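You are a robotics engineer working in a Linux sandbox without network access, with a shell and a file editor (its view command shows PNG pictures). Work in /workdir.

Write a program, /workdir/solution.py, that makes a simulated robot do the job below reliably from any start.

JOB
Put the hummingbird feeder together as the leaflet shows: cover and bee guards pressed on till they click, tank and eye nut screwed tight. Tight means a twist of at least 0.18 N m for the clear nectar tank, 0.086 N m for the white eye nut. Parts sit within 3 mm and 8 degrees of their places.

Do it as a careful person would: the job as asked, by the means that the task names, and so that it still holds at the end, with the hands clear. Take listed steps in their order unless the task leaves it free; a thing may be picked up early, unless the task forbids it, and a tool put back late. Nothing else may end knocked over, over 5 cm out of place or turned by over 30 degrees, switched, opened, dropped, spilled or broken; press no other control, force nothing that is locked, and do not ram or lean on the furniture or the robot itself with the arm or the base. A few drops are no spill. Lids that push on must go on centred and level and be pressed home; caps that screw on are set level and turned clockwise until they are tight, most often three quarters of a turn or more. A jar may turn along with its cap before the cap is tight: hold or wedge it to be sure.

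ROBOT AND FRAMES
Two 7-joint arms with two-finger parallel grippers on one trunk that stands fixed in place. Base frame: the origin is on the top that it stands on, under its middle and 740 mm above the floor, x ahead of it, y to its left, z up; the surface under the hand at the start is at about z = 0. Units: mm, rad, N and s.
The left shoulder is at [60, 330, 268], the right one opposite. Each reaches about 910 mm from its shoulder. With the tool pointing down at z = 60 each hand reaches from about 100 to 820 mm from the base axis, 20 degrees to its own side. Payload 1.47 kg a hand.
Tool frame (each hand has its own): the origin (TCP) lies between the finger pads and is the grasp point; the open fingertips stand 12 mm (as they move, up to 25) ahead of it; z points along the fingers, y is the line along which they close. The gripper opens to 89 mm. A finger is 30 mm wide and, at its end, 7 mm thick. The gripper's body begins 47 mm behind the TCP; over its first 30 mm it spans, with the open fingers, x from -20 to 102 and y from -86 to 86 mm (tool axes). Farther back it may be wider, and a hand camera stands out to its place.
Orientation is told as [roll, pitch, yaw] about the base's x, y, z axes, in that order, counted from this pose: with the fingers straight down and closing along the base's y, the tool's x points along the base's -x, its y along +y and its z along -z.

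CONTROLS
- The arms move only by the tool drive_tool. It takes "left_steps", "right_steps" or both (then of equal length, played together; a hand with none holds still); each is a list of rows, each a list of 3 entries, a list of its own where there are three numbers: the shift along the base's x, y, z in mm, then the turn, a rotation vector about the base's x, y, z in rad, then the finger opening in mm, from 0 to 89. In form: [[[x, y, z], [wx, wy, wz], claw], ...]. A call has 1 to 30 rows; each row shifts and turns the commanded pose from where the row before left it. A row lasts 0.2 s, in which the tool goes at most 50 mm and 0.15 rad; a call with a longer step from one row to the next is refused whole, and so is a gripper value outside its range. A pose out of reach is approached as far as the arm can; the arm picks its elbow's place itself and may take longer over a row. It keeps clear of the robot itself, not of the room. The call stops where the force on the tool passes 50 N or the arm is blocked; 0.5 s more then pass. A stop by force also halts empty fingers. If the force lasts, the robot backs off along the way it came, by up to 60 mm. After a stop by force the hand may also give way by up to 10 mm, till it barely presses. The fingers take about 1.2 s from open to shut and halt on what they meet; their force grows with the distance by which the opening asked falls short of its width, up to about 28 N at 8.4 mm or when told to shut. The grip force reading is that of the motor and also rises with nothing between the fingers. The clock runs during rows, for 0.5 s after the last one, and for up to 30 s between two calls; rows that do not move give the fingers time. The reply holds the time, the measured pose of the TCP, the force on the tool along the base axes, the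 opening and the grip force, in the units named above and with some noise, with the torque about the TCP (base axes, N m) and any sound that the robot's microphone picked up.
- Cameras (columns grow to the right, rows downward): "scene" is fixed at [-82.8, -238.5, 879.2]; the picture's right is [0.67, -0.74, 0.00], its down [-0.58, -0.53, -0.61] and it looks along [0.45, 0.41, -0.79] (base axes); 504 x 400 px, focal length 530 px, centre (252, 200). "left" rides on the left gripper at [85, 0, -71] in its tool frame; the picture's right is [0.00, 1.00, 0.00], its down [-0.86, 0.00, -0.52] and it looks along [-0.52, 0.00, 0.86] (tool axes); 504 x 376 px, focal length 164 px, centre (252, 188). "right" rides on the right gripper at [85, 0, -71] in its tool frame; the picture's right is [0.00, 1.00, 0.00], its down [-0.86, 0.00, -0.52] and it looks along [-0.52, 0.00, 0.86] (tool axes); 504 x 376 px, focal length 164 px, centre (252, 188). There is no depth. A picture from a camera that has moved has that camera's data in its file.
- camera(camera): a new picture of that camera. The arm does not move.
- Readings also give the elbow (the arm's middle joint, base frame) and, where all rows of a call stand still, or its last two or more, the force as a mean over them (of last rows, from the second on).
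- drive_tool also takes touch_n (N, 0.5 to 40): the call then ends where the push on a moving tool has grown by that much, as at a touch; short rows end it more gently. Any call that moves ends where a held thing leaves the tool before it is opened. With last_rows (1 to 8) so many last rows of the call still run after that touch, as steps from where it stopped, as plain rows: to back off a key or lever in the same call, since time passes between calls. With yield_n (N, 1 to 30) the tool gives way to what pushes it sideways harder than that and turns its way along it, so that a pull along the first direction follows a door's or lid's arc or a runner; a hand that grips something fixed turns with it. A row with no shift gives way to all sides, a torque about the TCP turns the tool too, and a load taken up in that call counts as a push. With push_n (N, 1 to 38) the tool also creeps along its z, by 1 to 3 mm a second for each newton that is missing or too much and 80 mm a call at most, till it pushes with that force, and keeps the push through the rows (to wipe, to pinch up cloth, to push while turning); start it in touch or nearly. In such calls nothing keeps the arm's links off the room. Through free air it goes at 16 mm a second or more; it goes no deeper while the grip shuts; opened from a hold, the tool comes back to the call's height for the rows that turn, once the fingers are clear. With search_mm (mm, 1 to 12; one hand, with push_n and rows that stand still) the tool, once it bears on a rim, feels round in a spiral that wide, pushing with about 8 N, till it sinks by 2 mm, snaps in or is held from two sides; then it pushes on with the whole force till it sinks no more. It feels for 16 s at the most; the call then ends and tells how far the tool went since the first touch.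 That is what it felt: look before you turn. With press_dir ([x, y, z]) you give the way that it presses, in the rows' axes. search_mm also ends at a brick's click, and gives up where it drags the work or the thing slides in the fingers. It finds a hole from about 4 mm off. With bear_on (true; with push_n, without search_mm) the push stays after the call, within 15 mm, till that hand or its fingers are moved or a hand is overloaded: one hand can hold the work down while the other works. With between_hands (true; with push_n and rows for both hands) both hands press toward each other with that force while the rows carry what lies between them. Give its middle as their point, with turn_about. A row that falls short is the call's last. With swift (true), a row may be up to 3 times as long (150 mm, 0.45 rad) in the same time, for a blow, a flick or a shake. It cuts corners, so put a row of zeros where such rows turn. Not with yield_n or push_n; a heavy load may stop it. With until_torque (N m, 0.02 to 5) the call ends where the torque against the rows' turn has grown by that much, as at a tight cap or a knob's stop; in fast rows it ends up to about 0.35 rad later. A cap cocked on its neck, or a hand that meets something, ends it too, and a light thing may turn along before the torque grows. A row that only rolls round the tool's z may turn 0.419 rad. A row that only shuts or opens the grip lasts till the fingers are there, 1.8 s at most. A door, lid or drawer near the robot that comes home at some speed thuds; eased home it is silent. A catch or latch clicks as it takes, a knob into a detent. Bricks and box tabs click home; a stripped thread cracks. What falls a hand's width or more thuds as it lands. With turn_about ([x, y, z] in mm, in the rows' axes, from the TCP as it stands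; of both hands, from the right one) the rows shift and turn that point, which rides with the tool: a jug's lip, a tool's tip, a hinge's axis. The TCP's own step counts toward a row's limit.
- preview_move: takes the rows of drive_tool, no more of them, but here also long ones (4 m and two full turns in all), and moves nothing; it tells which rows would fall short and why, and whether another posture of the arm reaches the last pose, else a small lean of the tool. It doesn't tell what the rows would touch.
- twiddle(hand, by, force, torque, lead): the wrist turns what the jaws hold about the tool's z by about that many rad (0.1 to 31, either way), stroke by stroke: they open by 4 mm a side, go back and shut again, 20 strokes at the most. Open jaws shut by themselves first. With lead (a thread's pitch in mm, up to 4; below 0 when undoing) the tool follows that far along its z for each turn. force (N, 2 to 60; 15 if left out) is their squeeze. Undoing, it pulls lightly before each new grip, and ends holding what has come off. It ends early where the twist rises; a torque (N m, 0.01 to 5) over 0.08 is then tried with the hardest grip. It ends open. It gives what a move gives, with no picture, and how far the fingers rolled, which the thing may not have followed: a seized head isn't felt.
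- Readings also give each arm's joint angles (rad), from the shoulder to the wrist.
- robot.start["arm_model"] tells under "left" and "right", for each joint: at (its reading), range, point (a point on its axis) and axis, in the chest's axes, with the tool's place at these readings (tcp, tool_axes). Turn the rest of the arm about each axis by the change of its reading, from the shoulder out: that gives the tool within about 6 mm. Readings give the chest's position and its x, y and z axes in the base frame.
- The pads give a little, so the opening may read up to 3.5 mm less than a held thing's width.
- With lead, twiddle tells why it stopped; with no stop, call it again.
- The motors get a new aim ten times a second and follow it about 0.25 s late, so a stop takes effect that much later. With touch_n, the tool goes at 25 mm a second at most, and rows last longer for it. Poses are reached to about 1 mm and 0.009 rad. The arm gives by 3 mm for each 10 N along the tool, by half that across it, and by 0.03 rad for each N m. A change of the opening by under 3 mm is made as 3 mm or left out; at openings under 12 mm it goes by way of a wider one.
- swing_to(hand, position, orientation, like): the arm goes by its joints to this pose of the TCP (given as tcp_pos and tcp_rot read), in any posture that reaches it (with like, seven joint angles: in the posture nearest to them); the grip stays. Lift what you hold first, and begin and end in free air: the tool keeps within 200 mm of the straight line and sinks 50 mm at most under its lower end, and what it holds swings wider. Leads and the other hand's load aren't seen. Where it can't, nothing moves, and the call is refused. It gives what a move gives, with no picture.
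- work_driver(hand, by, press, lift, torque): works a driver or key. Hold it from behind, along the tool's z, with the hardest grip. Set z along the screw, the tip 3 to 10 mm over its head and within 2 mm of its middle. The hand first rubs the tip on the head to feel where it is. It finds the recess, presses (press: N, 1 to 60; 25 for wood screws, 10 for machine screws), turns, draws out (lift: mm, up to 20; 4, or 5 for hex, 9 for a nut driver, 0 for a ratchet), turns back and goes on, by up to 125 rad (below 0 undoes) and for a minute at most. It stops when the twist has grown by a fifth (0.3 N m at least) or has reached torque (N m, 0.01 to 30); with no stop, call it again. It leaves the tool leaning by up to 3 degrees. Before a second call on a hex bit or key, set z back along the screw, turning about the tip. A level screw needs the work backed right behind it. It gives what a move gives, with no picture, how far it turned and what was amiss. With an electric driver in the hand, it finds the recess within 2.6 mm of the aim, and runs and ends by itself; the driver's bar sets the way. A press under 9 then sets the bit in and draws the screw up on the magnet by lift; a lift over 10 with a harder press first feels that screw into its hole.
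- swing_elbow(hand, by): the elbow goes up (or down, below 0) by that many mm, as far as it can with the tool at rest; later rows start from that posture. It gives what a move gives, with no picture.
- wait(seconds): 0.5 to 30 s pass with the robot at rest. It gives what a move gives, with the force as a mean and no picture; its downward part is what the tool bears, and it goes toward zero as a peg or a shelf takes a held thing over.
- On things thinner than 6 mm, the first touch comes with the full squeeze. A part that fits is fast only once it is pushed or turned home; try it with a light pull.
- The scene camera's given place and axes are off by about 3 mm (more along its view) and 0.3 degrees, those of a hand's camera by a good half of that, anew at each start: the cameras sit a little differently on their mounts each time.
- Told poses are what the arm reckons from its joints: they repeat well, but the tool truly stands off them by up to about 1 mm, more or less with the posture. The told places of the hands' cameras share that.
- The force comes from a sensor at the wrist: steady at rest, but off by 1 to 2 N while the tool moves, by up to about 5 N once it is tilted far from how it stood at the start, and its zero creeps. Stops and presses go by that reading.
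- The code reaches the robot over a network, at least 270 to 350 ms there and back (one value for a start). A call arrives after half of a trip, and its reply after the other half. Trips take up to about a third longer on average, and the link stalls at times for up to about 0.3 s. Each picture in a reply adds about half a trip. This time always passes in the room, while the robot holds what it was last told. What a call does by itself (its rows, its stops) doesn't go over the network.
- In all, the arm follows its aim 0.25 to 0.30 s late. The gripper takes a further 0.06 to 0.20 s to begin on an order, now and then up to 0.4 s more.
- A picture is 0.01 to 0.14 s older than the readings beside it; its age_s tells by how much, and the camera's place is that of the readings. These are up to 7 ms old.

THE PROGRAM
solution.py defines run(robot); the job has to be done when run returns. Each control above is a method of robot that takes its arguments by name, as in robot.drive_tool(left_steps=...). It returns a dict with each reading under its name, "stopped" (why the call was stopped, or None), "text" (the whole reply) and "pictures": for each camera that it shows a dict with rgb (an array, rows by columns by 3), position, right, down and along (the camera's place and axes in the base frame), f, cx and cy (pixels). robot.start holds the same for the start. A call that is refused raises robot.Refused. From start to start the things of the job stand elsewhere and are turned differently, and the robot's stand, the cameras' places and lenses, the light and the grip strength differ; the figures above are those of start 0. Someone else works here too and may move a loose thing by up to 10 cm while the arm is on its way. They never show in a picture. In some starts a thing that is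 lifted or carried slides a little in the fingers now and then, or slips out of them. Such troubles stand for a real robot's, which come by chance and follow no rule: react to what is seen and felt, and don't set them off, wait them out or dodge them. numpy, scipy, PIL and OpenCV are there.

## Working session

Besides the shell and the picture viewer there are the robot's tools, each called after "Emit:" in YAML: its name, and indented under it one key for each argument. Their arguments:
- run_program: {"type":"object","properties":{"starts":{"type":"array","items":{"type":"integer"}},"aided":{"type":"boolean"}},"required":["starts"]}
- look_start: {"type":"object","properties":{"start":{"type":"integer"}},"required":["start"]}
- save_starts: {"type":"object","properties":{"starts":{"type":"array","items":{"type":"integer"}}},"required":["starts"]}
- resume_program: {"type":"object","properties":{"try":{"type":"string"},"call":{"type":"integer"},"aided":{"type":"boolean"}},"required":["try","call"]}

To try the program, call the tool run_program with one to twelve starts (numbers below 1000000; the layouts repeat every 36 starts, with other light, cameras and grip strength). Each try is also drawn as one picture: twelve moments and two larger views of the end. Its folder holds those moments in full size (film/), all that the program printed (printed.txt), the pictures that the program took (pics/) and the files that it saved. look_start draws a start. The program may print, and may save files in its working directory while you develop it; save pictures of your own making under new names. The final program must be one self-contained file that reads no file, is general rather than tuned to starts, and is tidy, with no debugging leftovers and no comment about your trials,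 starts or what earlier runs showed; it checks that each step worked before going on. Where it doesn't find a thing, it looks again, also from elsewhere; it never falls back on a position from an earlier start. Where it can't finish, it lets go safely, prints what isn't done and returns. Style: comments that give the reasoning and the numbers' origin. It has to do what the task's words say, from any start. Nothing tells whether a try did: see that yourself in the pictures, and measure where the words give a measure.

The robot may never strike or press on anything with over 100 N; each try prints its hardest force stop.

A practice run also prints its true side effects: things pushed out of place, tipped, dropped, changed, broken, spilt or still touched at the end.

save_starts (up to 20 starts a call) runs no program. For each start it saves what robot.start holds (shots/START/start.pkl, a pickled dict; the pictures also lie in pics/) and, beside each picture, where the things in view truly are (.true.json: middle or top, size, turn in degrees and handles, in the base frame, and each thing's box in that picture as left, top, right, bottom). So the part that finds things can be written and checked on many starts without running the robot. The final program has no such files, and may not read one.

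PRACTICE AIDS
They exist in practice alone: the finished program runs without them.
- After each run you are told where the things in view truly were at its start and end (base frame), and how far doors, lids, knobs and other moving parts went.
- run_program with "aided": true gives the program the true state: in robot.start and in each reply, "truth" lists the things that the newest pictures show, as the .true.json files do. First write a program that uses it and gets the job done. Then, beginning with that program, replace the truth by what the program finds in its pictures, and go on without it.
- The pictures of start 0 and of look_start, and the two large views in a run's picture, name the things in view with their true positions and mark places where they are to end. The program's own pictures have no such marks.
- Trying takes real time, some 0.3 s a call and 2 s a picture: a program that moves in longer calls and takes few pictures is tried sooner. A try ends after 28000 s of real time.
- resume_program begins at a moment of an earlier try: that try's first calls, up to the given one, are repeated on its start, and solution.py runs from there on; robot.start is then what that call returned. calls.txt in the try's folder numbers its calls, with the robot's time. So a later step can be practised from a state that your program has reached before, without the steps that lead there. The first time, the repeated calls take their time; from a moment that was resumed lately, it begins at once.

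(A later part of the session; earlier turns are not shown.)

```bash
cd /workdir && cat src/70_move* src/75_look*
```

```text
# ======================================================================================
# Moving about
# ======================================================================================

class Trouble(Exception):
    """A step has not worked. It may be tried again after a new look."""


class Load:
    """A part in a hand. G: the tool's pose in the part's frame. origin: where it lay."""

    def __init__(self, hand, kind, G, width, origin):
        self.hand, self.kind, self.G, self.width, self.origin = hand, kind, G, width, origin
        self.slid = False       # whether it has been seen to move between the pads
        self.weight = 0.0       # the upward force read just before it was lowered to its seat


HIGH = 350.0        # a tool at this height clears the leaflet (265 mm) and the finished feeder


class Mover:
    """Takes the hands from place to place, one at a time while the other waits aside."""

    def __init__(self, robot):
        self.rig, self.scene = Rig(robot), Scene()
        self.load = None            # the Load while a part is held
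        self.aside = set()          # the hands that are parked
        self.bumps = 0              # moves that were stopped by a force
        self.lost = None            # a place where things have to be looked at anew

    def room(self, hand, without=None, now=False):
        """The room with the other arm as it stands now, or else as it will stand once parked."""
        rig, idle = self.rig, other(hand)
        q = rig.joints(idle)
        if not now and idle not in self.aside:
            q = next((rig.arms[idle].posture(T) for T in self.parking_places(idle)), q)
        return Room(rig.arms[hand], np.r_[MAST, rig.arms[idle].balls(q)],
                    [t for t in self.scene.things if t is not without], self.scene.leaflet)

    def state(self, hand):
        """The opening that the fingers have or are going to, and the hand's load."""
        load = self.load if self.load is not None and self.load.hand == hand else None
        return max(self.rig.asked[hand], self.rig.opening(hand)), load

    def holds(self):
        """The pads give, so the opening may read 3.5 mm less than the part is wide."""
        return self.rig.opening(self.load.hand) > max(self.load.width - 5, 1.2)

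    def move(self, hand, poses, **options):
        """A drive that has to arrive."""
        stopped = self.rig.drive(hand, poses, **options)
        self.check_arrival(hand, poses[-1], stopped)

    def check_arrival(self, hand, goal, stopped):
        if self.state(hand)[1] is not None and not self.holds():
            raise Trouble(f"the {self.load.kind.name} has slipped out")
        if not stopped and 3 < norm((goal - self.rig.tool(hand))[:3, 3]) < 20:
            stopped = self.rig.drive(hand, [goal])      # the arm was sprung by a push when it set out
        off = inv(goal) @ self.rig.tool(hand)
        if "force" in (stopped or ""):
            self.bumps, self.lost = self.bumps + 1, self.rig.tool(hand)[:3, 3]
        if stopped or norm(off[:3, 3]) > 4 or norm(rotvec(off)) > 0.06:
            raise Trouble(f"the {hand} hand did not arrive ({stopped or 'out of reach'})")

    def rise(self, hand, z):
        T = self.rig.tool(hand)
        if T[2, 3] < z - 2:
            self.rig.drive(hand, [shifted(T, (z - T[2, 3]) * EZ)])

    def elbow_up(self, hand):
        rig = self.rig
        if not rig.arms[hand].is_up(rig.joints(hand), 24 * DEG):
            rig.call("swing_elbow", hand=hand, by=400)

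    def right_posture(self, hand):
        """Brings the arm into the postures that the planning counts on, by its joints if need be.
        Such a swing may sink by 50 mm and stray by 200 mm, so it is made high up."""
        rig, arm = self.rig, self.rig.arms[hand]
        self.elbow_up(hand)
        if arm.is_up(rig.joints(hand), 45 * DEG):
            return
        azimuth, radius, _, roll, *_ = arm.polar(rig.tool(hand))
        if not self.follow_route(hand, arm.pose_at(azimuth, np.clip(radius, 330, 550), HIGH + 90, roll)):
            self.rise(hand, HIGH + 90)
        room = self.room(hand, now=True)
        poses = [arm.pose_at(arm.side * a * DEG, 380, HIGH + 90) for a in (0, 30, -30, 60)]
        for T in sorted(poses, key=lambda T: -min(room.behind(T[:3, 3]), 250)):
            try:
                rig.call("swing_to", hand=hand, position=T[:3, 3].tolist(), like=arm.posture(T).tolist(),
                         orientation=Rotation.from_matrix(T[:3, :3] @ DOWN).as_euler("xyz").tolist())
                return
            except rig.robot.Refused:
                continue

    def get_ready(self):
        """Lifts both hands and turns their last joints away from the ends of their range."""
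        for hand in HANDS:
            self.rise(hand, HIGH)
            arm = self.rig.arms[hand]
            at = arm.polar(self.rig.tool(hand), self.rig.joints(hand))
            self.rig.drive(hand, [arm.pose_at(*at[:3], np.clip(at[3], -1.8, 1.8))])
            self.right_posture(hand)

    def parking_places(self, hand):
        """High up, and as far from the other arm as the railing allows."""
        arm = self.rig.arms[hand]
        room = Room(arm, MAST, [], self.scene.leaflet)
        for azimuth, radius in itertools.product((60, 85, 110, 135, 35, 15, 0, -15), (400, 330, 270)):
            T = arm.pose_at(arm.side * azimuth * DEG, radius, HIGH)
            if room.allows(T, 89.0):
                yield T

    def step_aside(self, hand):
        if hand not in self.aside:
            self.right_posture(hand)
            if any(self.follow_route(hand, T) for T in itertools.islice(self.parking_places(hand), 5)):
                self.aside.add(hand)

    def visit(self, hand, goal, opening=None):
        """Takes a hand to a pose, where empty fingers get that opening; False if there is no way."""
        self.step_aside(other(hand))
        self.aside.discard(hand)
        self.right_posture(hand)
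        return self.follow_route(hand, goal, opening if self.state(hand)[1] is None else None)

    def can_look_from(self, room, hand, T):
        """Empty fingers are opened wide for a picture."""
        opening, load = self.state(hand)
        return room.allows(T, 89.0 if load is None else opening, load)

    def travel(self, hand, goal):
        if not self.visit(hand, goal):
            raise Trouble(f"there is no free way for the {hand} hand")

    def follow_route(self, hand, goal, opening=None):
        """Takes the first free way that the robot's own preview passes; False if there is none."""
        rig = self.rig
        router = Router(self.room(hand, now=True), rig.tool(hand), rig.joints(hand), goal, *self.state(hand))
        for legs in router.ways():
            stride = max(2, math.ceil(sum(map(len, legs)) / (ROWS - len(legs))))
            rows = rig.rows(hand, [T for leg in legs for T in leg[::-stride][::-1]], np.inf, np.inf)
            if len(rows) > 1 and not rig.in_reach(hand, rows):
                continue
            rows, at = [], None
            for leg in legs:        # a still row at each corner keeps the arm from cutting it
                rows += rig.still(hand, int(at is not None)) + rig.rows(hand, leg, start=at)
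                at = leg[-1]
            if opening not in (None, rig.asked[hand]):
                rig.asked[hand] = opening
                rows += rig.still(hand, 1)
            self.check_arrival(hand, goal, rig.play(hand, rows))
            self.elbow_up(hand)
            return True
        return False


# ======================================================================================
# Looking
# ======================================================================================

# Azimuth from the shoulder (degrees, toward the arm's own side), radius and outward lean. The
# upright views cover the table up to the arm's foot, the leaning ones all that it can reach.
SURVEY = ((55, 380, 0), (55, 540, 0.5), (5, 540, 0.5), (5, 380, 0), (-45, 380, 0), (-45, 540, 0.5))


class Watcher(Mover):
    """Takes the hand cameras to where they see what is needed."""

    def __init__(self, robot):
        super().__init__(robot)
        self.feeder = None          # the covered basin, once the cover is on
        self.calibrated = set()
        self.tries = 0              # since the last part was fitted; each looks from another side

    def picture(self, hand):
        picture = self.rig.picture(hand)
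        picture.table = self.scene.table
        load = self.state(hand)[1]
        if load is not None:
            picture.own.append((load.kind.mesh, picture.tool @ inv(load.G)))
        return picture

    def follow_load(self, pictures):
        """Sees whether the part has slid or pivoted between the pads, and follows it if so."""
        load, kind = self.load, self.load.kind
        views, X = [p.in_hand() for p in pictures[-2:]], inv(load.G)
        stays = fit(kind, X, views, (0.3, 0.3, 0.5, 0.01, 0.01, 0.01), (1.5,))[1]
        Y, found = fit(kind, X, views, (2, 0.3, 5, 0.01, 0.15, 0.02), (8, 5, 3, 2, 1.5))
        # Along the line of sight the fit is unsure, so only what moves in the picture counts.
        moved = np.linalg.norm(views[0].project(apply(Y, kind.cloud)) - views[0].project(apply(X, kind.cloud)), axis=1).mean()
        self.note("held", kind.name, apply(Y, kind.middle) - apply(X, kind.middle),
                  rotvec(Y @ inv(X)) / DEG, "moved", moved, "found", stays, found)
        if moved > 3 and found > max(0.5, stays + 0.2):
            self.note("SLIP")
            load.G, load.slid = inv(Y), True
            for picture in pictures:
                picture.own[1] = (kind.mesh, picture.tool @ Y)

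    def note(self, *words):
        pass

    def find_leaflet(self):
        rig, shots = self.rig, self.rig.robot.start["pictures"]
        pictures = [rig.picture(hand, shots[hand]) for hand in HANDS]
        self.scene.leaflet = find_leaflet(pictures + [Picture(shots["scene"], rig.shapes())])

    def survey(self, turn=0.0):
        """Looks the whole table over with both hands, then closer wherever a patch is in doubt."""
        scene, pictures = self.scene, []
        for hand in HANDS:
            arm = self.rig.arms[hand]
            for azimuth, radius, lean in SURVEY:
                for z, less in itertools.product((300, HIGH), (0, 70, 140)):
                    T = arm.pose_at(arm.side * azimuth * DEG + turn, radius - less, z, 0, 0, -lean)
                    if self.can_look_from(self.room(hand), hand, T):
                        if self.visit(hand, T, 89.0):
                            pictures.append(self.picture(hand))
                        break
        if scene.leaflet is None:
            scene.leaflet = find_leaflet(pictures)
        scene.chart_table(pictures)
        scene.update(pictures, TABLE_MIDDLE, 900)
        for colour, near in list(scene.hints):
            if any(kind.colour == colour for kind in scene.missing()):
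                self.look_round(near)

    def viewpoints(self, hand, near, clear, like, others):
        """Pairs of tool poses from which the camera sees a place from two sides, the TCP at least
        `clear` away from it. The first is nearly over it. The second has it between the fingers,
        if possible with the tool turned like the pose given."""
        room, arm, load = self.room(hand), self.rig.arms[hand], self.state(hand)[1]
        clouds = [apply(t.X, t.kind.cloud) for t in others if t.middle[2] > near[2] + 15]

        def serves(T):
            eye = apply(T, CAMERA)
            return (all(segment_distances(eye, near, cloud).min() > 3 for cloud in clouds)
                    and (segment_distances(eye, near, room.fixed[:, :3]) > room.fixed[:, 3]).all()
                    and self.can_look_from(room, hand, T))

        leans = [(0, 0)] + [size * level(a * PI / 4)[1::-1] for size in (-0.4, -0.8)
                            for a in (0, 4, 1, -1, 2, -2, 3, -3)]
        turns = [arm.pose_at(heading(near - arm.shoulder), 0, 0, roll, *lean)[:3, :3]
                 for lean in leans for roll in np.roll((0, 1.5, -1.5, 2.6, -2.6), 1 - self.tries)]
        ways = [] if like is None else [(more, like[:3, :3]) for more in (0, 25, 60)]
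        for more, R in ways + list(itertools.product((0, 60, 130, 230), turns)):
            T = backed(pose(near, R), clear + more)
            flat = rot(align(R[:, 2], -EZ)) @ R
            offsets = [(-85, 0), (-60, 60), (-60, -60), (0, 75), (0, -75)]
            if load is not None and load.kind.radius > 35:     # a wide load hides what is under it
                T, offsets = shifted(T, flat @ (-95, 0, 0)), [(0, 70), (0, -70)]
            if serves(T):
                yield from itertools.islice(((U, T) for U in (shifted(T, flat @ (x, y, 0)) for x, y in offsets)
                                             if serves(U)), 1)

    def look(self, hand, near, size, clear, like=None, past=()):
        """Two or more close pictures that show a place of that size; past: things that may hide it."""
        pictures, others = [], [t for t in self.scene.things if t not in past]
        for pair in itertools.islice(self.viewpoints(hand, near, clear, like, others), 6):
            pictures += [self.picture(hand) for T in pair if self.visit(hand, T, 89.0)]
            if len(self.scene.views(near + 0.5 * size * PROBES, pictures, others)) > 1:
                if self.state(hand)[1] is not None:
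                    self.follow_load(pictures)
                return pictures
        raise Trouble(f"the {hand} hand can't get a view")

    def look_round(self, near):
        """Brings what is known round a place up to date, with whichever hand gets there."""
        clear = 240 if TANK in self.scene.missing() else 130      # it may stand there, 175 mm tall
        near = near * (1, 1, 0) + 10 * EZ
        past = [t for t in self.scene.things if norm((t.middle - near)[:2]) < t.kind.radius + 15]
        for hand in sorted(HANDS, key=lambda h: abs(norm(near - self.rig.arms[h].shoulder) - 520)):
            try:
                self.scene.update(self.look(hand, near, 20, clear, past=past), near, 220)
                return
            except Trouble:
                continue

    def inspect(self, hand, thing, like=None):
        """Measures a loose thing from close by; forgets it if it is no longer there."""
        top = apply(thing.X, thing.kind.hull)[:, 2].max()
        clear = max(top - thing.middle[2] + 55, 1.3 * thing.kind.radius)
        pictures = self.look(hand, thing.middle, thing.kind.radius, clear, like, [thing])
        self.scene.update(pictures, thing.middle, 180, thing)

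    def calibrate(self, hand, thing):
        """A camera sits up to 3 mm off its told place. That error turns with the hand while the
        basin stays, so pictures from all round it tell the two apart."""
        arm, pictures = self.rig.arms[hand], []
        near = thing.middle
        top = max(apply(t.X, t.kind.hull)[:, 2].max() for t in self.feeder_parts() + [thing])
        for roll, back in ((-2.4, 0), (-1.2, 75), (0, 0), (1.2, 75), (2.4, 0)):
            for z in top + np.array([80, 130, 200]):
                T = pose((near[0], near[1], z), arm.pose_at(heading(near - arm.shoulder), 0, 0, roll)[:3, :3])
                T = T @ pose((-back, 0, 0))
                if self.room(hand).allows(T, 89):
                    if self.visit(hand, T, 89.0):
                        pictures.append(self.picture(hand))
                    break
        others = [t for t in self.scene.things if t is not thing]
        mount, X = self.rig.mounts[hand], upright(thing.X, COVER_SEAT * (thing.kind is BOWL))
        for reaches in ((8, 6, 4), (3, 2, 1.5)):
            X, found = fit(thing.kind, X, pictures, (5, 5, 0.3, 0.002, 0.002, 0.1), reaches, None, others, mount)
        self.note("mount", hand, mount * (1, 1, 1, 1000, 1000, 1000), found, len(pictures), X)
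        if len(pictures) < 3 or found < 0.6:
            mount[:] = 0
            raise Trouble(f"the {hand} camera could not be calibrated")
        self.calibrated.add(hand)

    def feeder_parts(self):
        return [t for t in self.scene.things if t.seat is not None or t is self.feeder]

    def set_feeder(self, X):
        self.feeder.X = X
        for thing in self.scene.things:
            if thing.seat is not None:
                thing.X = X @ thing.seat

    def landmark(self):
        """The part by which the feeder is found: the cover, till the hat hides it."""
        return next((t for t in self.feeder_parts() if t.kind is HAT), self.feeder)

    def measure_feeder(self, pictures):
        """Finds the feeder again, since pushing drags it. Gives whether it was found."""
        scene, parts, mark = self.scene, self.feeder_parts(), self.landmark()
        others = [t for t in scene.things if t is not mark and (t not in parts or mark is self.feeder)]
        spread = (4, 4, 1.0, 0.003, 0.003, 0.1) if mark is self.feeder else (4, 4, 2, 0.03, 0.03, 0.001)
        X, found = fit(mark.kind, mark.X, pictures, spread, others=others)
        self.note("feeder", mark.kind.name, X, found)
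        if found < 0.65:
            near = mark.middle
            guesses = [turned(mark.X, a * EZ, near) for a in np.arange(-45, 45, 6 if mark.kind.fold else 90) * DEG * bool(mark.kind.fold)]
            loose = [t for t in others if t not in parts]
            for _, Y in match(mark.kind, guesses, near, 120, scene.masks(mark.kind, near, pictures, loose))[:3]:
                shift = Y @ inv(mark.X)
                moved = [Thing(t.kind, shift @ t.X) for t in others if t in parts]
                Y, better = fit(mark.kind, Y, pictures, spread, others=loose + moved)
                if better > found:
                    X, found = Y, better
            self.note("feeder again", X, found)
        if found < 0.5:
            return False
        if mark is self.feeder:
            self.set_feeder(upright(X, COVER_SEAT))
        else:       # what matters then is the stem, which the hat's hub is round
            hub = (0, 0, 30)
            self.set_feeder(shifted(self.feeder.X, (apply(X, hub) - apply(mark.X, hub)) * (1, 1, 0)))
        return True
```

```bash
cd /workdir && sed -n 1,300p src/80_job*
```

```text
# ======================================================================================
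# The job
# ======================================================================================

class Step:
    """One picture of the leaflet. seats: the part's poses on the cover. entry, lean: see Seat.
    proud: a part that first bears higher than this over its seat has missed the hole.
    press: the most (N) that it is pressed with in the grip to make it click.
    torque (N m), pitch: how tight it has to be screwed, and on what thread."""

    def __init__(self, kind, seats, entry, proud=3.5, lean=25 * DEG, press=0, torque=0.0, pitch=0.0):
        self.kind, self.seats, self.entry, self.proud, self.lean = kind, seats, entry, proud, lean
        self.press, self.torque, self.pitch = press, torque, pitch


def four_seats(radius, z):
    return [spin(EZ, k * PI / 2) @ pose((radius, 0, z)) for k in range(4)]


# Heights are those at which the parts come to rest. Both threads are 9 mm long.
STEPS = [Step(COVER, [np.eye(4)], 10, 6, lean=40 * DEG, press=48),
         Step(PERCH, four_seats(SOCKET_AT, DECK), 13, lean=32 * DEG),
         Step(FLOWER, four_seats(TUBE_AT, DECK), 20),
         Step(GUARD, four_seats(TUBE_AT, DECK + 11.2), 9, press=30),
         Step(TANK, [pose(DECK * EZ)], 20, 12.5, torque=0.18, pitch=4.0),
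         Step(HAT, [pose((DECK + TANK_TOP - 14) * EZ)], 61),
         Step(MOAT, [pose((DECK + TANK_TOP + 16) * EZ)], 33),
         Step(NUT, [pose((DECK + TANK_TOP + 38) * EZ)], 12, 12.5, torque=0.086, pitch=1.5)]
THREAD = 9.0

# The finished feeder's outline from above, perches included.
FOOTPRINT = np.concatenate([COVER.cloud] + [apply(S, PERCH.cloud) for S in STEPS[1].seats])[:, :2]
FOOTPRINT = FOOTPRINT[np.linalg.norm(FOOTPRINT, axis=1) > 64]
FOOTPRINT = FOOTPRINT[np.unique(np.round(FOOTPRINT / 3), axis=0, return_index=True)[1]]


def beside_feeder(thing, X):
    """How far, seen from above, a thing lies from the finished feeder with its cover at X."""
    cloud = apply(inv(X) @ thing.X, thing.kind.cloud)[:, :2]
    cloud = cloud[np.linalg.norm(cloud, axis=1) < 150]
    return float(np.linalg.norm(cloud[:, None] - FOOTPRINT, axis=2).min()) if len(cloud) else FAR


class Builder(Watcher):
    """Puts the feeder together."""

    def __init__(self, robot):
        super().__init__(robot)
        self.barred = []        # tool poses at which a grip has failed
        self.yaw = 0.0          # that the cover is to get
        self.doubts = []        # what is fitted but not as it should be

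    # ---- What to do next -------------------------------------------------------------

    def base(self):
        """The basin, with or without its cover."""
        return self.feeder or self.find(BASIN)[0]

    def cover_pose(self):
        if self.feeder is not None:
            return self.feeder.X
        return pose(self.base().X[:3, 3] + COVER_SEAT * EZ, rot(EZ * self.yaw))

    def find(self, kind):
        """The loose parts of a kind, the best seen first; looks the table over if none is known."""
        for turn in (0.0, 0.35, -0.35):
            if self.scene.loose(kind):
                break
            self.survey(turn)
        if not self.scene.loose(kind):
            raise Trouble(f"no {kind.name} is to be found")
        return sorted(self.scene.loose(kind), key=lambda t: -t.rating)

    def free_seats(self, step):
        if step.kind is COVER:
            return [] if self.feeder else step.seats
        taken = [t.seat for t in self.feeder_parts() if t.kind is step.kind]
        return [S for S in step.seats if all(norm((S - T)[:3, 3]) > 10 for T in taken)]

    def seats(self, step):
        X = self.cover_pose()
        return [Seat(step.kind, X @ S, step.entry, step.lean, step.torque > 0) for S in self.free_seats(step)]

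    def strain(self, hand, points):
        """By how much places lie outside the ring in which an arm works most freely."""
        radius = np.linalg.norm((points - self.rig.arms[hand].shoulder)[..., :2], axis=-1)
        return np.maximum(np.abs(radius - 450) - 100, 0)

    def fitters(self):
        """The hand that reaches the feeder best, and the other if it does nearly as well."""
        strains = {hand: self.strain(hand, self.base().middle) for hand in HANDS}
        hands = sorted(HANDS, key=strains.get)
        return hands[:1 + int(strains[hands[1]] < strains[hands[0]] + 50)]

    def spots(self, kind, hand, count, without=None):
        """Free places on the table that this hand reaches, as does a hand that reaches the feeder."""
        scene, feeder = self.scene, self.base().middle
        x, y = (a.ravel() for a in np.meshgrid(np.arange(100, 800, 20.0), np.arange(-800, 800, 20.0)))
        places = np.c_[x, y, 0 * x]
        size = kind.radius if kind is not TANK else 30
        free = np.linalg.norm(places - feeder * (1, 1, 0), axis=1) - 130
        for thing in scene.things:
            if thing is not without:
                free = np.minimum(free, box_distances(thing.kind.box, apply(inv(thing.X), places))[0])
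        for foot in [arm.shoulder * (1, 1, 0) for arm in self.rig.arms.values()] + [np.zeros(3)]:
            free = np.minimum(free, np.linalg.norm(places - foot, axis=1) - 200)
        strain = self.strain(hand, places) + self.strain(self.fitters()[0], places)
        cost = np.maximum(size + 90 - free, 0) + 0.5 * strain + 0.05 * np.linalg.norm(places - feeder, axis=1)
        out = []
        for margin, k in itertools.product((70, 25), np.argsort(cost)):     # from the table's edge
            if len(out) == count:
                break
            if (free[k] > size + 12 and scene.on_table(places[k], size + margin)
                    and all(norm(places[k] - p) > 70 for p in out)):
                out.append(places[k])
        return out

    def plan(self, thing, goals_for, hands=HANDS):
        """The cheapest plan of either hand; goals_for(hand) gives the goals."""
        best = None
        for hand in hands:
            goals = goals_for(hand)
            plan = goals and Planner(self.room(hand, thing), hand, thing.kind).plan(thing.X, goals, self.barred)
            if plan:
                plan.cost += 0.2 * (hand in self.aside) + 0.3 * (hand not in self.calibrated)
                best = plan if best is None or plan.cost < best.cost else best
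        return best

    def plan_aside(self, thing):
        """A plan to a free place, lying as it is best fitted from, or else a step toward that."""
        kind = thing.kind
        now = kind.lie_of(thing.X)[0]
        lies = sorted(range(len(kind.lies)), key=lambda k: (k > 0, k == now, -kind.lies[k] @ kind.lies[0]))
        for count, k in itertools.product((3, 10), lies):
            plan = self.plan(thing, lambda h: [Spot(kind, kind.lies[k], xy) for xy in self.spots(kind, h, count, thing)])
            if plan:
                return plan
        return None

    def plan_for(self, thing, step):
        """Straight to a seat, unless that is awkward and setting the part down first is not."""
        direct = step and self.plan(thing, lambda hand: self.seats(step), self.fitters())
        if direct and direct.cost < 3 + self.tries:
            return direct
        aside = self.plan_aside(thing)
        return aside if not direct or (aside and aside.cost + 1 < direct.cost) else direct

    # ---- Taking and letting go -------------------------------------------------------

    def fetch(self, kind, step, only=None):
        """Takes a part of that kind, for the step's seats if it can be, else for a free place.
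        Gives the plan; None if the only part that was wanted has gone."""
        thing, looked = only, {}
        for _ in range(8):
            if thing in self.scene.things and (thing is only or thing in looked):
                things = [thing]
            elif only is not None:
                return None
            else:       # those nearest to the feeder would be in the way later
                things = self.find(kind)[:kind.count]
                things.sort(key=lambda t: norm(t.middle - self.base().middle))
            plans = ((t, self.plan_for(t, step)) for t in things)
            thing, plan = next(((t, p) for t, p in plans if p), (things[0], None))
            self.note("plan", kind.name, thing.X, plan)
            if plan is None:
                if looked.get(thing) == "afresh":
                    return self.fetch_neighbour(thing, step)
                looked[thing], thing.range = "afresh", np.inf       # its pose may be mistaken
                self.look_round(thing.middle)
            elif isinstance(plan.goal, Seat) and plan.hand not in self.calibrated:
                self.calibrate(plan.hand, self.base())
            elif looked.get(thing) == plan.hand:
                self.take(thing, plan)
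                return plan
            else:
                before = thing.middle
                self.inspect(plan.hand, thing, plan.pick)
                looked[thing] = plan.hand if norm(thing.middle - before) < 25 else None
        raise Trouble(f"the {kind.name} could not be taken")

    def fetch_neighbour(self, thing, step):
        """Where the hand can't get at a part, it clears away the nearest other one."""
        def distance(t):
            return box_distances(t.kind.box, apply(inv(t.X), thing.middle[None]))[0, 0]

        near = [t for kind in PARTS[1:] for t in self.scene.loose(kind) if t is not thing and distance(t) < 130]
        neighbour = step and next((t for t in sorted(near, key=distance) if self.plan_aside(t)), None)
        if not neighbour:
            raise Trouble(f"there is no way to take the {thing.kind.name}")
        return self.fetch(neighbour.kind, None, neighbour)

    def stand_off(self, kind, G, width):
        """How far back along its fingers the hand is free of a part that it holds at G."""
        nearest = apply(inv(G), kind.hull)[:, 2].min()
        return float(np.clip(tip_z(open_for(width)) - nearest + 6, 12, 45))

    def take(self, thing, plan):
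        rig, hand, kind = self.rig, plan.hand, thing.kind
        rig.fingers(hand, open_for(plan.width))
        before = backed(plan.pick, self.stand_off(kind, plan.G, plan.width))
        if not self.visit(hand, before) or not rig.in_reach(hand, rig.rows(hand, [plan.pick, shifted(plan.pick, LIFT * EZ)])):
            self.barred.append(plan.pick)
            raise Trouble(f"the {hand} hand can't get at the {kind.name}")
        rig.settle_at(hand, before)
        thing.range = np.inf        # from here on it may have been disturbed
        stopped = rig.drive(hand, [plan.pick], mm=4, touch_n=5)
        if not stopped:
            rig.settle_at(hand, plan.pick, 0.6)
            rig.fingers(hand, 0)
        if stopped or not -4 < rig.opening(hand) - plan.width < 2:
            self.barred.append(plan.pick)
            rig.fingers(hand, open_for(plan.width))
            rig.drive(hand, [before])
            raise Trouble(f"the grip on the {kind.name} failed")
        # The pads centre the part and square it up; what is left of the hand's error stays.
        off = (inv(plan.pick) @ rig.tool(hand))[:3, 3]
        self.load = Load(hand, kind, plan.G @ pose(off * (1, 0, 1)), plan.width, thing.X)
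        self.scene.things.remove(thing)
        self.move(hand, [shifted(rig.tool(hand), LIFT * EZ)], mm=11)

    def let_go(self):
        """Opens the fingers a little and draws them back; gives the part as it was left."""
        rig, load, self.load = self.rig, self.load, None
        thing = Thing(load.kind, rig.tool(load.hand) @ inv(load.G))
        self.scene.things.append(thing)
        rig.fingers(load.hand, open_for(load.width))
        back = backed(rig.tool(load.hand), self.stand_off(load.kind, load.G, load.width))
        rig.drive(load.hand, [back], mm=15)
        return thing

    def lower(self, T, below, force):
        """Sinks till it bears with that force, at most so far below pose T."""
        rig, hand = self.rig, self.load.hand
        at = rig.tool(hand)
        stopped = rig.drive(hand, [shifted(at, (T[2, 3] - below - at[2, 3]) * EZ)], mm=1.5, touch_n=force)
        if stopped and "force on the tool changed" not in stopped:
            raise Trouble(f"setting the {self.load.kind.name} down was stopped ({stopped})")

    def bring_over(self, T, height):
        above = shifted(T, height * EZ)
        self.travel(self.load.hand, above)
        self.rig.settle_at(self.load.hand, above)

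    def rest_for(self, goals, like):
        """The best pose for the load at one of the goals; of equals, the one most like a pose."""
        load = self.load
        planner = Planner(self.room(load.hand), load.hand, load.kind, 0.0)
        rests = [planner.best_rest(goal, load.G, load.width, like=like) + (goal,) for goal in goals]
        cost, rest, goal = min(rests, key=lambda r: r[0], default=(np.inf, None, None))
        return rest, goal

    def free_rest(self):
        """Where the load can be left: lying as well as this grip allows, or else where it lay."""
        load, kind = self.load, self.load.kind
        places = self.spots(kind, load.hand, 8)
        lies = sorted(kind.lies, key=lambda d: Spot(kind, d, (0, 0)).lean(load.G) - (d is kind.lies[0]))
        back = [Seat(kind, load.origin, LIFT, twins=False)]
        for goals in [[Spot(kind, d, xy) for xy in places] for d in lies] + [back]:
            rest, goal = self.rest_for(goals, None)
            if rest is not None:
                return rest, goal
        raise Trouble(f"there is no place for the {kind.name}")

    def put_down(self, plan=None):
        """Sets the load down, once a look has shown that the place is still free."""
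        load, kind = self.load, self.load.kind
        for attempt in range(3):
            rest, goal = self.free_rest() if attempt or plan is None else (plan.rest, plan.goal)
            near, T = apply(rest, kind.middle), rest @ load.G
            pictures = self.look(load.hand, near * (1, 1, 0), 20, T[2, 3] + 60, T)
            self.scene.update(pictures, near, 150)
            rest, goal = self.rest_for([goal], rest)
            if rest is not None and (isinstance(goal, Seat) or self.room(load.hand).gap(rest, kind.box) > 5):
                drop = apply(rest, kind.hull)[:, 2].min()
                self.bring_over(rest @ load.G, goal.entry)
                self.lower(rest @ load.G, 0 if drop > 0.2 else 5, 3)
                return self.let_go()
        raise Trouble(f"the {kind.name} could not be set down")

    # ---- Fitting ---------------------------------------------------------------------

    def measure_base(self, hand, like, height):
        """Looks at the feeder from that TCP height, and follows it if it has been moved."""
        for _ in range(3):
            base = self.base()
            mark = self.landmark() or base
            near = mark.middle
            pictures = self.look(hand, near, mark.kind.radius, height - near[2], like, self.feeder_parts() + [base])
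            if self.feeder is None:
                self.scene.update(pictures, near, 200, base)
                found = bool(self.scene.loose(BASIN))
            else:
                found = self.measure_feeder(pictures)
            if found and norm((self.base().middle - near)[:2]) < 25:
                return pictures
        raise Trouble("the feeder is not to be found")

    def fit_on(self, step, plan):
```

```bash
cd /workdir && sed -n 301,600p src/80_job*; cat dev/log.py
```

```text
        """Takes the load to its seat and makes it fast; where it won't go in, puts it down."""
        rig, load, hand, rest = self.rig, self.load, plan.hand, plan.rest
        for _ in range(3):
            before, T = self.cover_pose(), rest @ load.G
            self.measure_base(hand, T, T[2, 3] + step.entry + 35)
            rest, seat = self.rest_for(self.seats(step), self.cover_pose() @ inv(before) @ rest)
            if rest is None or (load.slid and step.torque):
                break
            T = rest @ load.G
            self.bring_over(T, step.entry + 6)
            rig.sounds.clear()
            load.weight = rig.read(hand, "contact_force")[2]
            entered = self.slide_in(step, T) or self.caught()
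            if entered and (not step.torque or self.screw(step)):
                self.press(hand, step.press)
                thing = self.let_go()
                if step.kind is GUARD and not self.clicked():
                    self.press_on_top(hand, thing)
                if step.press and not self.clicked():
                    raise Trouble(f"the {step.kind.name} did not click")
                self.check_seat(hand, step, thing, inv(self.cover_pose()) @ rest)
                return
            self.rise(hand, T[2, 3] + step.entry + 10)
            if load.slid:
                break
        self.put_down()

    def slide_in(self, step, T):
        """Lowers the load into its seat, feeling for the hole if it bears on the rim."""
        rig, hand = self.rig, self.load.hand

        def is_in():
            return rig.tool(hand)[2, 3] - T[2, 3] <= step.proud or self.clicked()

        self.lower(T, 8, 7)
        self.note("touch", step.kind.name, (rig.tool(hand) - T)[:3, 3])
        if not is_in():
            rig.stand(hand, 3, push_n=9, search_mm=3, press_dir=[0, 0, -1])
            if not is_in():     # it may have found the hole and be jammed in it
                rig.drive(hand, [shifted(rig.tool(hand), 4 * EZ)])
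                self.lower(T, 8, 7)
            self.note("after search", (rig.tool(hand) - T)[:3, 3])
        return is_in()

    def caught(self):
        """Pulls lightly: a load that has caught brings the feeder's weight (1.8 N and more) with
        it, and is then set down again."""
        rig, load = self.rig, self.load
        rig.play(load.hand, rig.slide(load.hand, 7 * EZ, 3) + rig.still(load.hand, 3))
        extra = load.weight - rig.read(load.hand, "contact_force")[2]
        self.note("pull", extra)
        if extra > 0.9:
            rig.play(load.hand, rig.slide(load.hand, -6 * EZ, 4))
        return extra > 0.9

    def clicked(self):
        return any("snap" in sound or "click" in sound for sound in self.rig.sounds)

    def hold_back(self, hand, start):
        """Under load the arm creeps outward and would drag the feeder; this shift undoes that.
        The arm gives by 0.15 mm for each newton across the tool."""
        off = start - self.rig.tool(hand)[:3, 3] + 0.15 * self.rig.read(hand, "contact_force")
        return np.clip(off, -2, 2) * (1, 1, 0)

    def press(self, hand, most):
        """Pushes harder and harder till the click is heard. Past the 38 N that push_n goes to,
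        each mm that the arm is told to sink adds 2.2 N."""
        rig, start = self.rig, self.rig.tool(hand)[:3, 3]
        for push in (15, 22, 30, 38, 42, 45, 48):
            if self.clicked() or push > most:
                break
            back = self.hold_back(hand, start)
            if push <= 38:
                rig.play(hand, rig.slide(hand, back, 5), push_n=push, press_dir=[0, 0, -1])
            else:
                sink = np.clip((push - rig.read(hand, "contact_force")[2]) / 2.2, 0, 2.5)
                rig.play(hand, rig.slide(hand, back - sink * EZ, 2) + rig.still(hand, 2))
            self.note("press", push, rig.tool(hand)[:3, 3] - start, rig.read(hand, "contact_force"), rig.sounds)

    def press_on_top(self, hand, guard):
        """The pads can't push as hard as the shut fingertips can."""
        rig, at = self.rig, self.rig.tool(hand)
        top = apply(guard.X, (0, 0, 15.6))
        T = turned(at, align(at[:3, 2], -EZ), at[:3, 3])
        T[:3, 3] = top + (tip_z(0) + 12) * EZ
        self.rise(hand, T[2, 3])
        rig.fingers(hand, 0)
        rig.drive(hand, [T])
        rig.settle_at(hand, T)
        rig.drive(hand, [shifted(T, -20 * EZ)], mm=1.5, touch_n=3)
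        self.press(hand, 48)
        rig.play(hand, rig.slide(hand, 35 * EZ, 4))

    def roll(self, hand):
        return self.rig.arms[hand].polar(self.rig.tool(hand), self.rig.joints(hand))[3]

    def turn(self, hand, angle, row, shift=np.zeros(3), **options):
        """Turns the tool clockwise in rows of that many rad; gives the reason if it was stopped."""
        count = math.ceil(abs(angle) / row)
        rows = [[(shift / count).tolist(), [0, 0, -angle / count], 0]] * count
        return self.rig.play(hand, rows, **options)

    def screw(self, step):
        """Turns the load clockwise, stroke by stroke, till it has 1.5 times the twist asked for.
        False: it has not caught the thread, or was cocked and has been turned back."""
        rig, hand = self.rig, self.load.hand
        start, zeros = rig.tool(hand)[:3, 3], [rig.twist(hand)]
        length = 2 * PI * THREAD / step.pitch
        total, best, push = 0.0, 0.0, 90 * step.torque
        slow = 0        # how many more short turns are made before it is taken to run freely again
        for _ in range(70):
            if self.roll(hand) < -2.1 - 0.5 * bool(slow) or not self.holds():
                if len(zeros) == 1 and not (self.holds() and self.caught()):
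                    return False
                zeros.append(self.regrip(start - min(total / length, 1) * THREAD * EZ))
            before = self.roll(hand)
            if slow:
                # The feeder is held by its friction on the table: about 16 mm times the push.
                self.turn(hand, 0.06, 0.015, self.hold_back(hand, start), push_n=min(push, 36))
                slow, push = slow - 1, push + 2
            elif self.turn(hand, before + 2.5, 0.2, push_n=7, until_torque=0.6 * step.torque):
                slow = 7        # with so light a push the feeder turns along before harm is done
            total += before - self.roll(hand)
            twist = rig.twist(hand) - np.mean(zeros[-4:])
            self.note("twist", twist, total, slow, rig.tool(hand)[:3, 3], rig.read(hand, "contact_force"))
            slow = max(slow, 3 * (twist > 0.6 * step.torque))
            if slow and total < 2.0:
                self.turn(hand, -total - 0.3, 0.1)
                return False
            best = max(best, twist)
            if best > 1.5 * step.torque or push > 60 or total > 1.6 * length:
                break
        if best < 1.1 * step.torque:
            self.doubts.append(f"the {step.kind.name} is not tight ({best:.2f} N m)")
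        return True

    def regrip(self, place):
        """Lets go, winds the wrist back and grips again there; gives the torque sensor's zero."""
        rig, load, hand = self.rig, self.load, self.load.hand
        at, angle = rig.tool(hand), PI if load.kind.fold else 1.45 * PI
        at = turned(at, align(at[:3, 2], -EZ), at[:3, 3])
        again = pose(place, rot(angle * EZ) @ at[:3, :3])
        # The fingers have to clear the nut's eye, and the palm the tank's stem.
        rig.asked[hand] = open_for(max(load.width, 29))
        up = [shifted(turned(at, a * EZ, at[:3, 3]), 8 * EZ) for a in (0, angle / 2, angle)]
        rig.play(hand, rig.still(hand, 1) + rig.rows(hand, up[:1])
                 + rig.rows(hand, up[1:], rad=0.4, start=up[0]) + rig.rows(hand, [again], start=up[-1]))
        rig.settle_at(hand, again, 1.0)
        zero = rig.twist(hand)
        rig.fingers(hand, 0)
        if not self.holds():
            raise Trouble(f"the {load.kind.name} has come off its thread")
        return zero

    def check_seat(self, hand, step, thing, place):
        """Looks whether the part is in its seat; if not, it is looked for like a fallen one."""
        scene, kind = self.scene, step.kind
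        if kind is COVER:
            scene.things.remove(self.base())
            thing.kind, thing.X, self.feeder = BOWL, upright(thing.X, COVER_SEAT), thing
        else:
            thing.seat, thing.X = place, self.feeder.X @ place
        top = max(apply(t.X, t.kind.hull)[:, 2].max() for t in self.feeder_parts())
        pictures = self.measure_base(hand, self.rig.tool(hand), top + 55)
        if kind is not COVER:
            others = [t for t in scene.things if t is not thing]
            X, found = fit(kind, thing.X, pictures, (2, 2, 4, 0.1, 0.1, 0.2), (4, 2, 1.5), others=others)
            overlap = match(kind, [thing.X], thing.middle, 2, scene.masks(kind, thing.middle, pictures, others))[0][0]
            self.note("seated", kind.name, (X - thing.X)[:3, 3], kind.turn_between(X, thing.X) / DEG, found, overlap)
            if found < 0.5 and overlap < 0.3 and not (step.press or step.torque):
                scene.things.remove(thing)
                self.lost = thing.middle
                raise Trouble(f"the {kind.name} is not in its seat")
        self.tries, self.barred = 0, []

    def make_room(self):
        """Turns the cover so that the feeder keeps clear of all else, and moves the parts that
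        would still end up under it."""
        for _ in range(6):
            base = self.base()
            things = [t for t in self.scene.things if t is not base and t.kind is not COVER]

            def gaps(yaw):
                X = pose(base.X[:3, 3], rot(EZ * yaw))
                return np.array([beside_feeder(t, X) for t in things])

            weights = np.array([1 if t.kind in PARTS else 3 for t in things])
            self.yaw = min(np.arange(0, 90, 5) * DEG, key=lambda yaw: weights @ np.maximum(25 - gaps(yaw), 0) ** 2)
            close = [t for t, gap in zip(things, gaps(self.yaw)) if gap < 10 and t.kind in PARTS]
            if not close:
                return
            plan = self.fetch(close[0].kind, None, close[0])
            if plan:
                self.put_down(plan)

    def advance(self, step):
        """One try at bringing one part of the step nearer to its seat."""
        if TANK in self.scene.missing():        # standing, it is tall enough to be in the arms' way
            self.find(TANK)
        if step.kind is COVER:
            self.make_room()
        plan = self.fetch(step.kind, step)
        if plan and isinstance(plan.goal, Seat):
            self.fit_on(step, plan)
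        elif plan:
            self.put_down(plan)

    def recover(self):
        """After trouble: looks where a part has fallen, and frees the hands."""
        rig, load = self.rig, self.load
        if load is not None and not self.holds():
            self.load, self.lost = None, rig.tool(load.hand)[:3, 3]
        if self.lost is not None:
            near, self.lost = self.lost, None
            self.look_round(near)
        if self.load is not None:
            self.put_down()

    def finish(self):
        """Sets down what is still held, right where it is if need be, and parks both hands."""
        rig, load = self.rig, self.load
        if load is not None:
            at = rig.tool(load.hand)
            rig.drive(load.hand, [shifted(at, -at[2, 3] * EZ)], mm=5, touch_n=3)
            self.let_go()
        for hand in HANDS:
            try:
                self.step_aside(hand)
            except Trouble as trouble:
                print(f"Trouble: {trouble}.")

    def next_step(self):
        return next((step for step in STEPS if self.free_seats(step)), None)

    def prepare(self):
        self.find_leaflet()
        self.get_ready()
        self.survey()

    def build(self):
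        while self.next_step() and self.tries < 8 and self.bumps < 3:
            self.tries += 1
            try:
                self.recover()
                self.advance(self.next_step())
            except Trouble as trouble:
                print(f"Trouble: {trouble}.")
        self.finish()


import time, pickle, traceback
np.set_printoptions(precision=2,suppress=True,linewidth=170)
def swivel(arm,q):
    e,w=(T[:3,3] for T in arm.frames(q)[3:5]); d=unit(w-arm.shoulder); up=unit(EZ-d*d[2]); v=e-arm.shoulder; v=v-d*(v@d)
    return math.atan2(v@np.cross(d,up),v@up)
LOG=open('log.txt','w'); NOTES=open('notes.txt','w'); NC=[0]; T0=time.time(); REC=open('record.pkl','wb')
def pack(r):
    r=dict(r); r['pictures']={k:dict(v,rgb=cv2.imencode('.png',np.asarray(v['rgb']))[1]) for k,v in (r.get('pictures') or {}).items()}; return r
_call=Rig.call
def call(self,control,**k):
    t=time.time()
    if NC[0]==0: pickle.dump(pack(self.robot.start),REC)
    try: raw=getattr(self.robot,control)(**k)
    except self.robot.Refused as e:
        NC[0]+=1; pickle.dump((control,str(e)),REC); print(NC[0],control,'REFUSED',e,file=LOG); raise
    pickle.dump((control,pack(raw)),REC); REC.flush()
    class Once:
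        def __getattr__(s,n): return lambda **k: raw
    robot,self.robot=self.robot,Once()
    try: r=_call(self,control,**k)
    finally: self.robot=robot
    NC[0]+=1
    hs=[h for h in HANDS if h+'_steps' in k or k.get('hand')==h or k.get('camera')==h] or [h for h in HANDS if self.asked[h]<89][:1]
    for h in hs:
        extra=[l.replace('the force on the tool changed by as much as was asked','touch').split('; the commanded')[0][:200] for l in r['text'].split('\n') if not any(w in l for w in('tcp_','contact_force','ft_torque','opening:','finger_force','joint angles','_elbow','chest','clock','mean force','joints allow'))]
        opts={a:b for a,b in k.items() if not a.endswith('_steps') and a not in('hand','camera','press_dir')}
        if control in('camera','preview_move'): print(NC[0],control[:3],h[0],[e for e in extra if e not in('taken','every row is in reach')] or '',file=LOG)
        else: print(NC[0],control[:3],h[0],len(k.get(h+'_steps',[])),opts or '','p',r[h+'_tcp_pos'],'r',np.array(r[h+'_tcp_rot']),'F',r[h+'_contact_force'],'Tz',r[h+'_ft_torque'][2],'op',r[h+'_opening'],'sw',round(swivel(self.arms[h],r[h+'_joint angles'])/DEG),'q7',r[h+'_joint angles'][6],extra or '',file=LOG)
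    LOG.flush(); return r
Rig.call=call
def show(X): return f"{X[:3,3].round(1)} yaw {heading(X[:3,0])/DEG:.1f} tilt {angle_between(X[:3,2],EZ)/DEG:.1f}"
def fmt(w):
    if isinstance(w,np.ndarray) and w.shape==(4,4): return show(w)
    if isinstance(w,Plan): return f"{w.hand} {type(w.goal).__name__} cost {w.cost:.2f} w {w.width} lean {lean_of(w.pick)/DEG:.0f}>{lean_of(w.rest@w.G)/DEG:.0f} to {w.rest[:3,3].round()}"
    if isinstance(w,(float,np.floating)): return f"{w:.2f}"
    return str(w)
def note(self,*words):
    for f in (NOTES,LOG): print(f'#{NC[0]} {time.time()-T0:.0f}s',*map(fmt,words),file=f); f.flush()
Watcher.note=note
def spy(cls,name,after):
    f=getattr(cls,name)
    def g(self,*a,**k):
        r=f(self,*a,**k); after(self,r,*a); return r
    setattr(cls,name,g)
spy(Watcher,'survey',lambda s,r,*a:note(s,'survey',[k.name for k in s.scene.missing()],' '.join(f"{t.kind.name.split()[-1][:3]}{t.kind.lie_of(t.X)[0]}:{t.rating:.2f}" for t in s.scene.things if t.kind is not BOWL)))
spy(Watcher,'inspect',lambda s,r,h,t,*a:note(s,'inspect',t.kind.name,t in s.scene.things,t.X,getattr(t,'marks',''),len(s.scene.things)))
_T=Trouble.__init__
def _ti(self,*a): _T(self,*a); note(None,'TROUBLE',*a)
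Trouble.__init__=_ti

PICS=[]
spy(Rig,'picture',lambda s,r,*a:(PICS.append(r),setattr(r,'call',NC[0]),len(PICS)>24 and PICS.pop(0)))
class Pk(pickle.Pickler):
    def persistent_id(s,o): return o.name if isinstance(o,Kind) else None
class Up(pickle.Unpickler):
    def persistent_load(s,n): return next(k for k in KINDS+[BOWL] if k.name==n)
def save_state(b):
    def T(t): return None if t is None else dict(t.__dict__)
    d={k:v for k,v in b.__dict__.items() if k not in('rig','scene','feeder','load')}
    Pk(open(f'state_{NC[0]}.pkl','wb')).dump((d,{k:v for k,v in b.scene.__dict__.items() if k not in('things','log')},[T(t) for t in b.scene.things],
        None if b.feeder is None else b.scene.things.index(b.feeder),b.rig.mounts,b.rig.asked,b.rig.reply|{'pictures':{}}))
def load_state(b,path):
    d,sc,things,fi,mounts,asked,reply=Up(open(path,'rb')).load()
    b.__dict__.update(d); b.scene.__dict__.update(sc); b.scene.things=[]
    for t in things: x=Thing(t['kind'],t['X']); x.__dict__.update(t); b.scene.things.append(x)
    b.feeder=None if fi is None else b.scene.things[fi]; b.rig.mounts,b.rig.asked=mounts,asked; b.rig.reply.update(reply)
_adv=Builder.advance
def adv(self,step):
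    save_state(self); note(self,'=====',step.kind.name,'try',self.tries); return _adv(self,step)
Builder.advance=adv
```

```bash
cd /workdir && cat dev/rec.py; head -12 runs/028_start12/notes.txt | cut -c1-400; grep -n "cam" runs/028_start12/log.txt | head -14 | cut -c1-80 | tr '\n' ';'
```

```text
# load(run) -> rig, {call: Picture}
import os,glob,pickle,types,time,sys
os.environ['OMP_NUM_THREADS']='1'
for f in sorted(glob.glob('/workdir/src/*.py')): exec(compile(open(f).read(),f,'exec'))
np.set_printoptions(precision=2,suppress=True,linewidth=170)
def unpack(r):
    r=dict(r); r['pictures']={k:dict(v,rgb=cv2.imdecode(v['rgb'],1)) for k,v in r['pictures'].items()}; return r
def load(run,lo=0,hi=10**9):
    f=open(f'/workdir/runs/{run}/record.pkl','rb'); w=Watcher(types.SimpleNamespace(start=unpack(pickle.load(f)))); rig=w.rig; n=0; P={}
    w.find_leaflet()
    while n<hi:
        try: c,r=pickle.load(f)
        except EOFError: break
        n+=1
        if isinstance(r,str): continue
        rig.reply.update({k:v for k,v in r.items() if k!='pictures'})
        if c=='camera' and n>=lo:
            (h,s),=unpack(r)['pictures'].items(); P[n]=rig.picture(h,s) if h!='scene' else Picture(s,rig.shapes())
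    return w,P
def show(X): return f"{X[:3,3].round(1)} yaw {heading(X[:3,0])/DEG:.0f} tilt {angle_between(X[:3,2],EZ)/DEG:.0f}"
def overlay(pics,items,path='v/a.png',size=300,zoom=1.3):
    tiles=[]; h=size//2
    for p in pics:
        kind,X=items[0]; c=p.project(apply(X,kind.middle)); d=(apply(X,kind.middle)-p.eye)@p.axes[:,2]; s=h/(max(kind.radius,22)/d*p.f*zoom)
        M=np.array([[s,0,h-s*c[0]],[0,s,h-s*c[1]]]); im=cv2.warpAffine(p.rgb,M,(size,size),flags=cv2.INTER_CUBIC); im=(np.clip(im/255,0,1)**.7*255).astype(np.uint8)
        for kind,X in items:
            _,uv,_,o=model_edges(kind,X,p,[],kind.creases)
            for (u,v),oo in zip(uv*s+M[:,2],o):
                if 0<=u<size-1 and 0<=v<size-1: im[int(v+.5),int(u+.5)]=(0,255,255) if oo else (255,0,255)
        tiles.append(im)
    im=np.concatenate(tiles,1)[...,::-1]
    if path: cv2.imwrite(path,im)
    return im
def brief(S): return ' '.join(f"{t.kind.name.split()[-1][:3]}{t.kind.lie_of(t.X)[0]}:{t.rating:.2f}" for t in S.things)
#53 83s survey [] bar0:0.68 blo0:0.78 hat0:0.80 bas0:0.69 cov0:0.88 flo0:0.78 flo0:0.78 flo0:0.78 flo0:0.74 nut1:0.73 tan1:0.47 per0:0.67 per0:0.66 per0:0.57 per0:0.50 gua0:0.65 gua0:0.45 gua1:0.38 gua1:0.34 moa0:0.66
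#53 83s ===== cover try 1
#53 83s plan cover [194.8 -85.4   2.1] yaw 53.6 tilt 0.2 right Seat cost 0.64 w 42.0 lean 0>0 to [ 451. -209.   15.]
#71 106s mount right [ 0.64 -0.28 -0.18 -0.4  -0.35  5.13] 0.88 5 [ 451.7 -209.2   -0.1] yaw 1.6 tilt 0.1
#71 106s plan cover [194.8 -85.4   2.1] yaw 53.6 tilt 0.2 right Seat cost 0.14 w 42.0 lean 0>0 to [ 451. -209.   15.]
#77 111s inspect cover True [195.6 -87.5  -0.2] yaw 53.7 tilt 0.2 (0.87, 0.92, 2) 20
#77 111s plan cover [195.6 -87.5  -0.2] yaw 53.7 tilt 0.2 right Seat cost 0.17 w 42.0 lean 0>0 to [ 451. -209.   15.]
#89 126s held cover [-0.67 -0.16  0.37] [ 0.2  -0.04  0.39] moved 0.64 found 0.77 0.87
#93 136s touch cover [0.59 0.05 1.27]
#94 139s press 15 [ 1.4  0.4 -0.1] [-3.1 -0.4 12.8] []
#95 141s press 22 [ 1.6  0.5 -0.2] [-3.2 -0.2 20.4] []
#96 143s press 30 [ 1.3  0.1 -1.3] [-5.5 -1.7 29.6] ['snap']
10:10 cam l ;13:13 cam l ;16:16 cam l ;19:19 cam l ;22:22 cam l ;25:25 cam l ;30:30 cam r ;33:33 cam r ;36:36 cam r ;39:39 cam r ;42:42 cam r ;45:45 cam r ;51:51 cam l ;53:53 cam l ;
```

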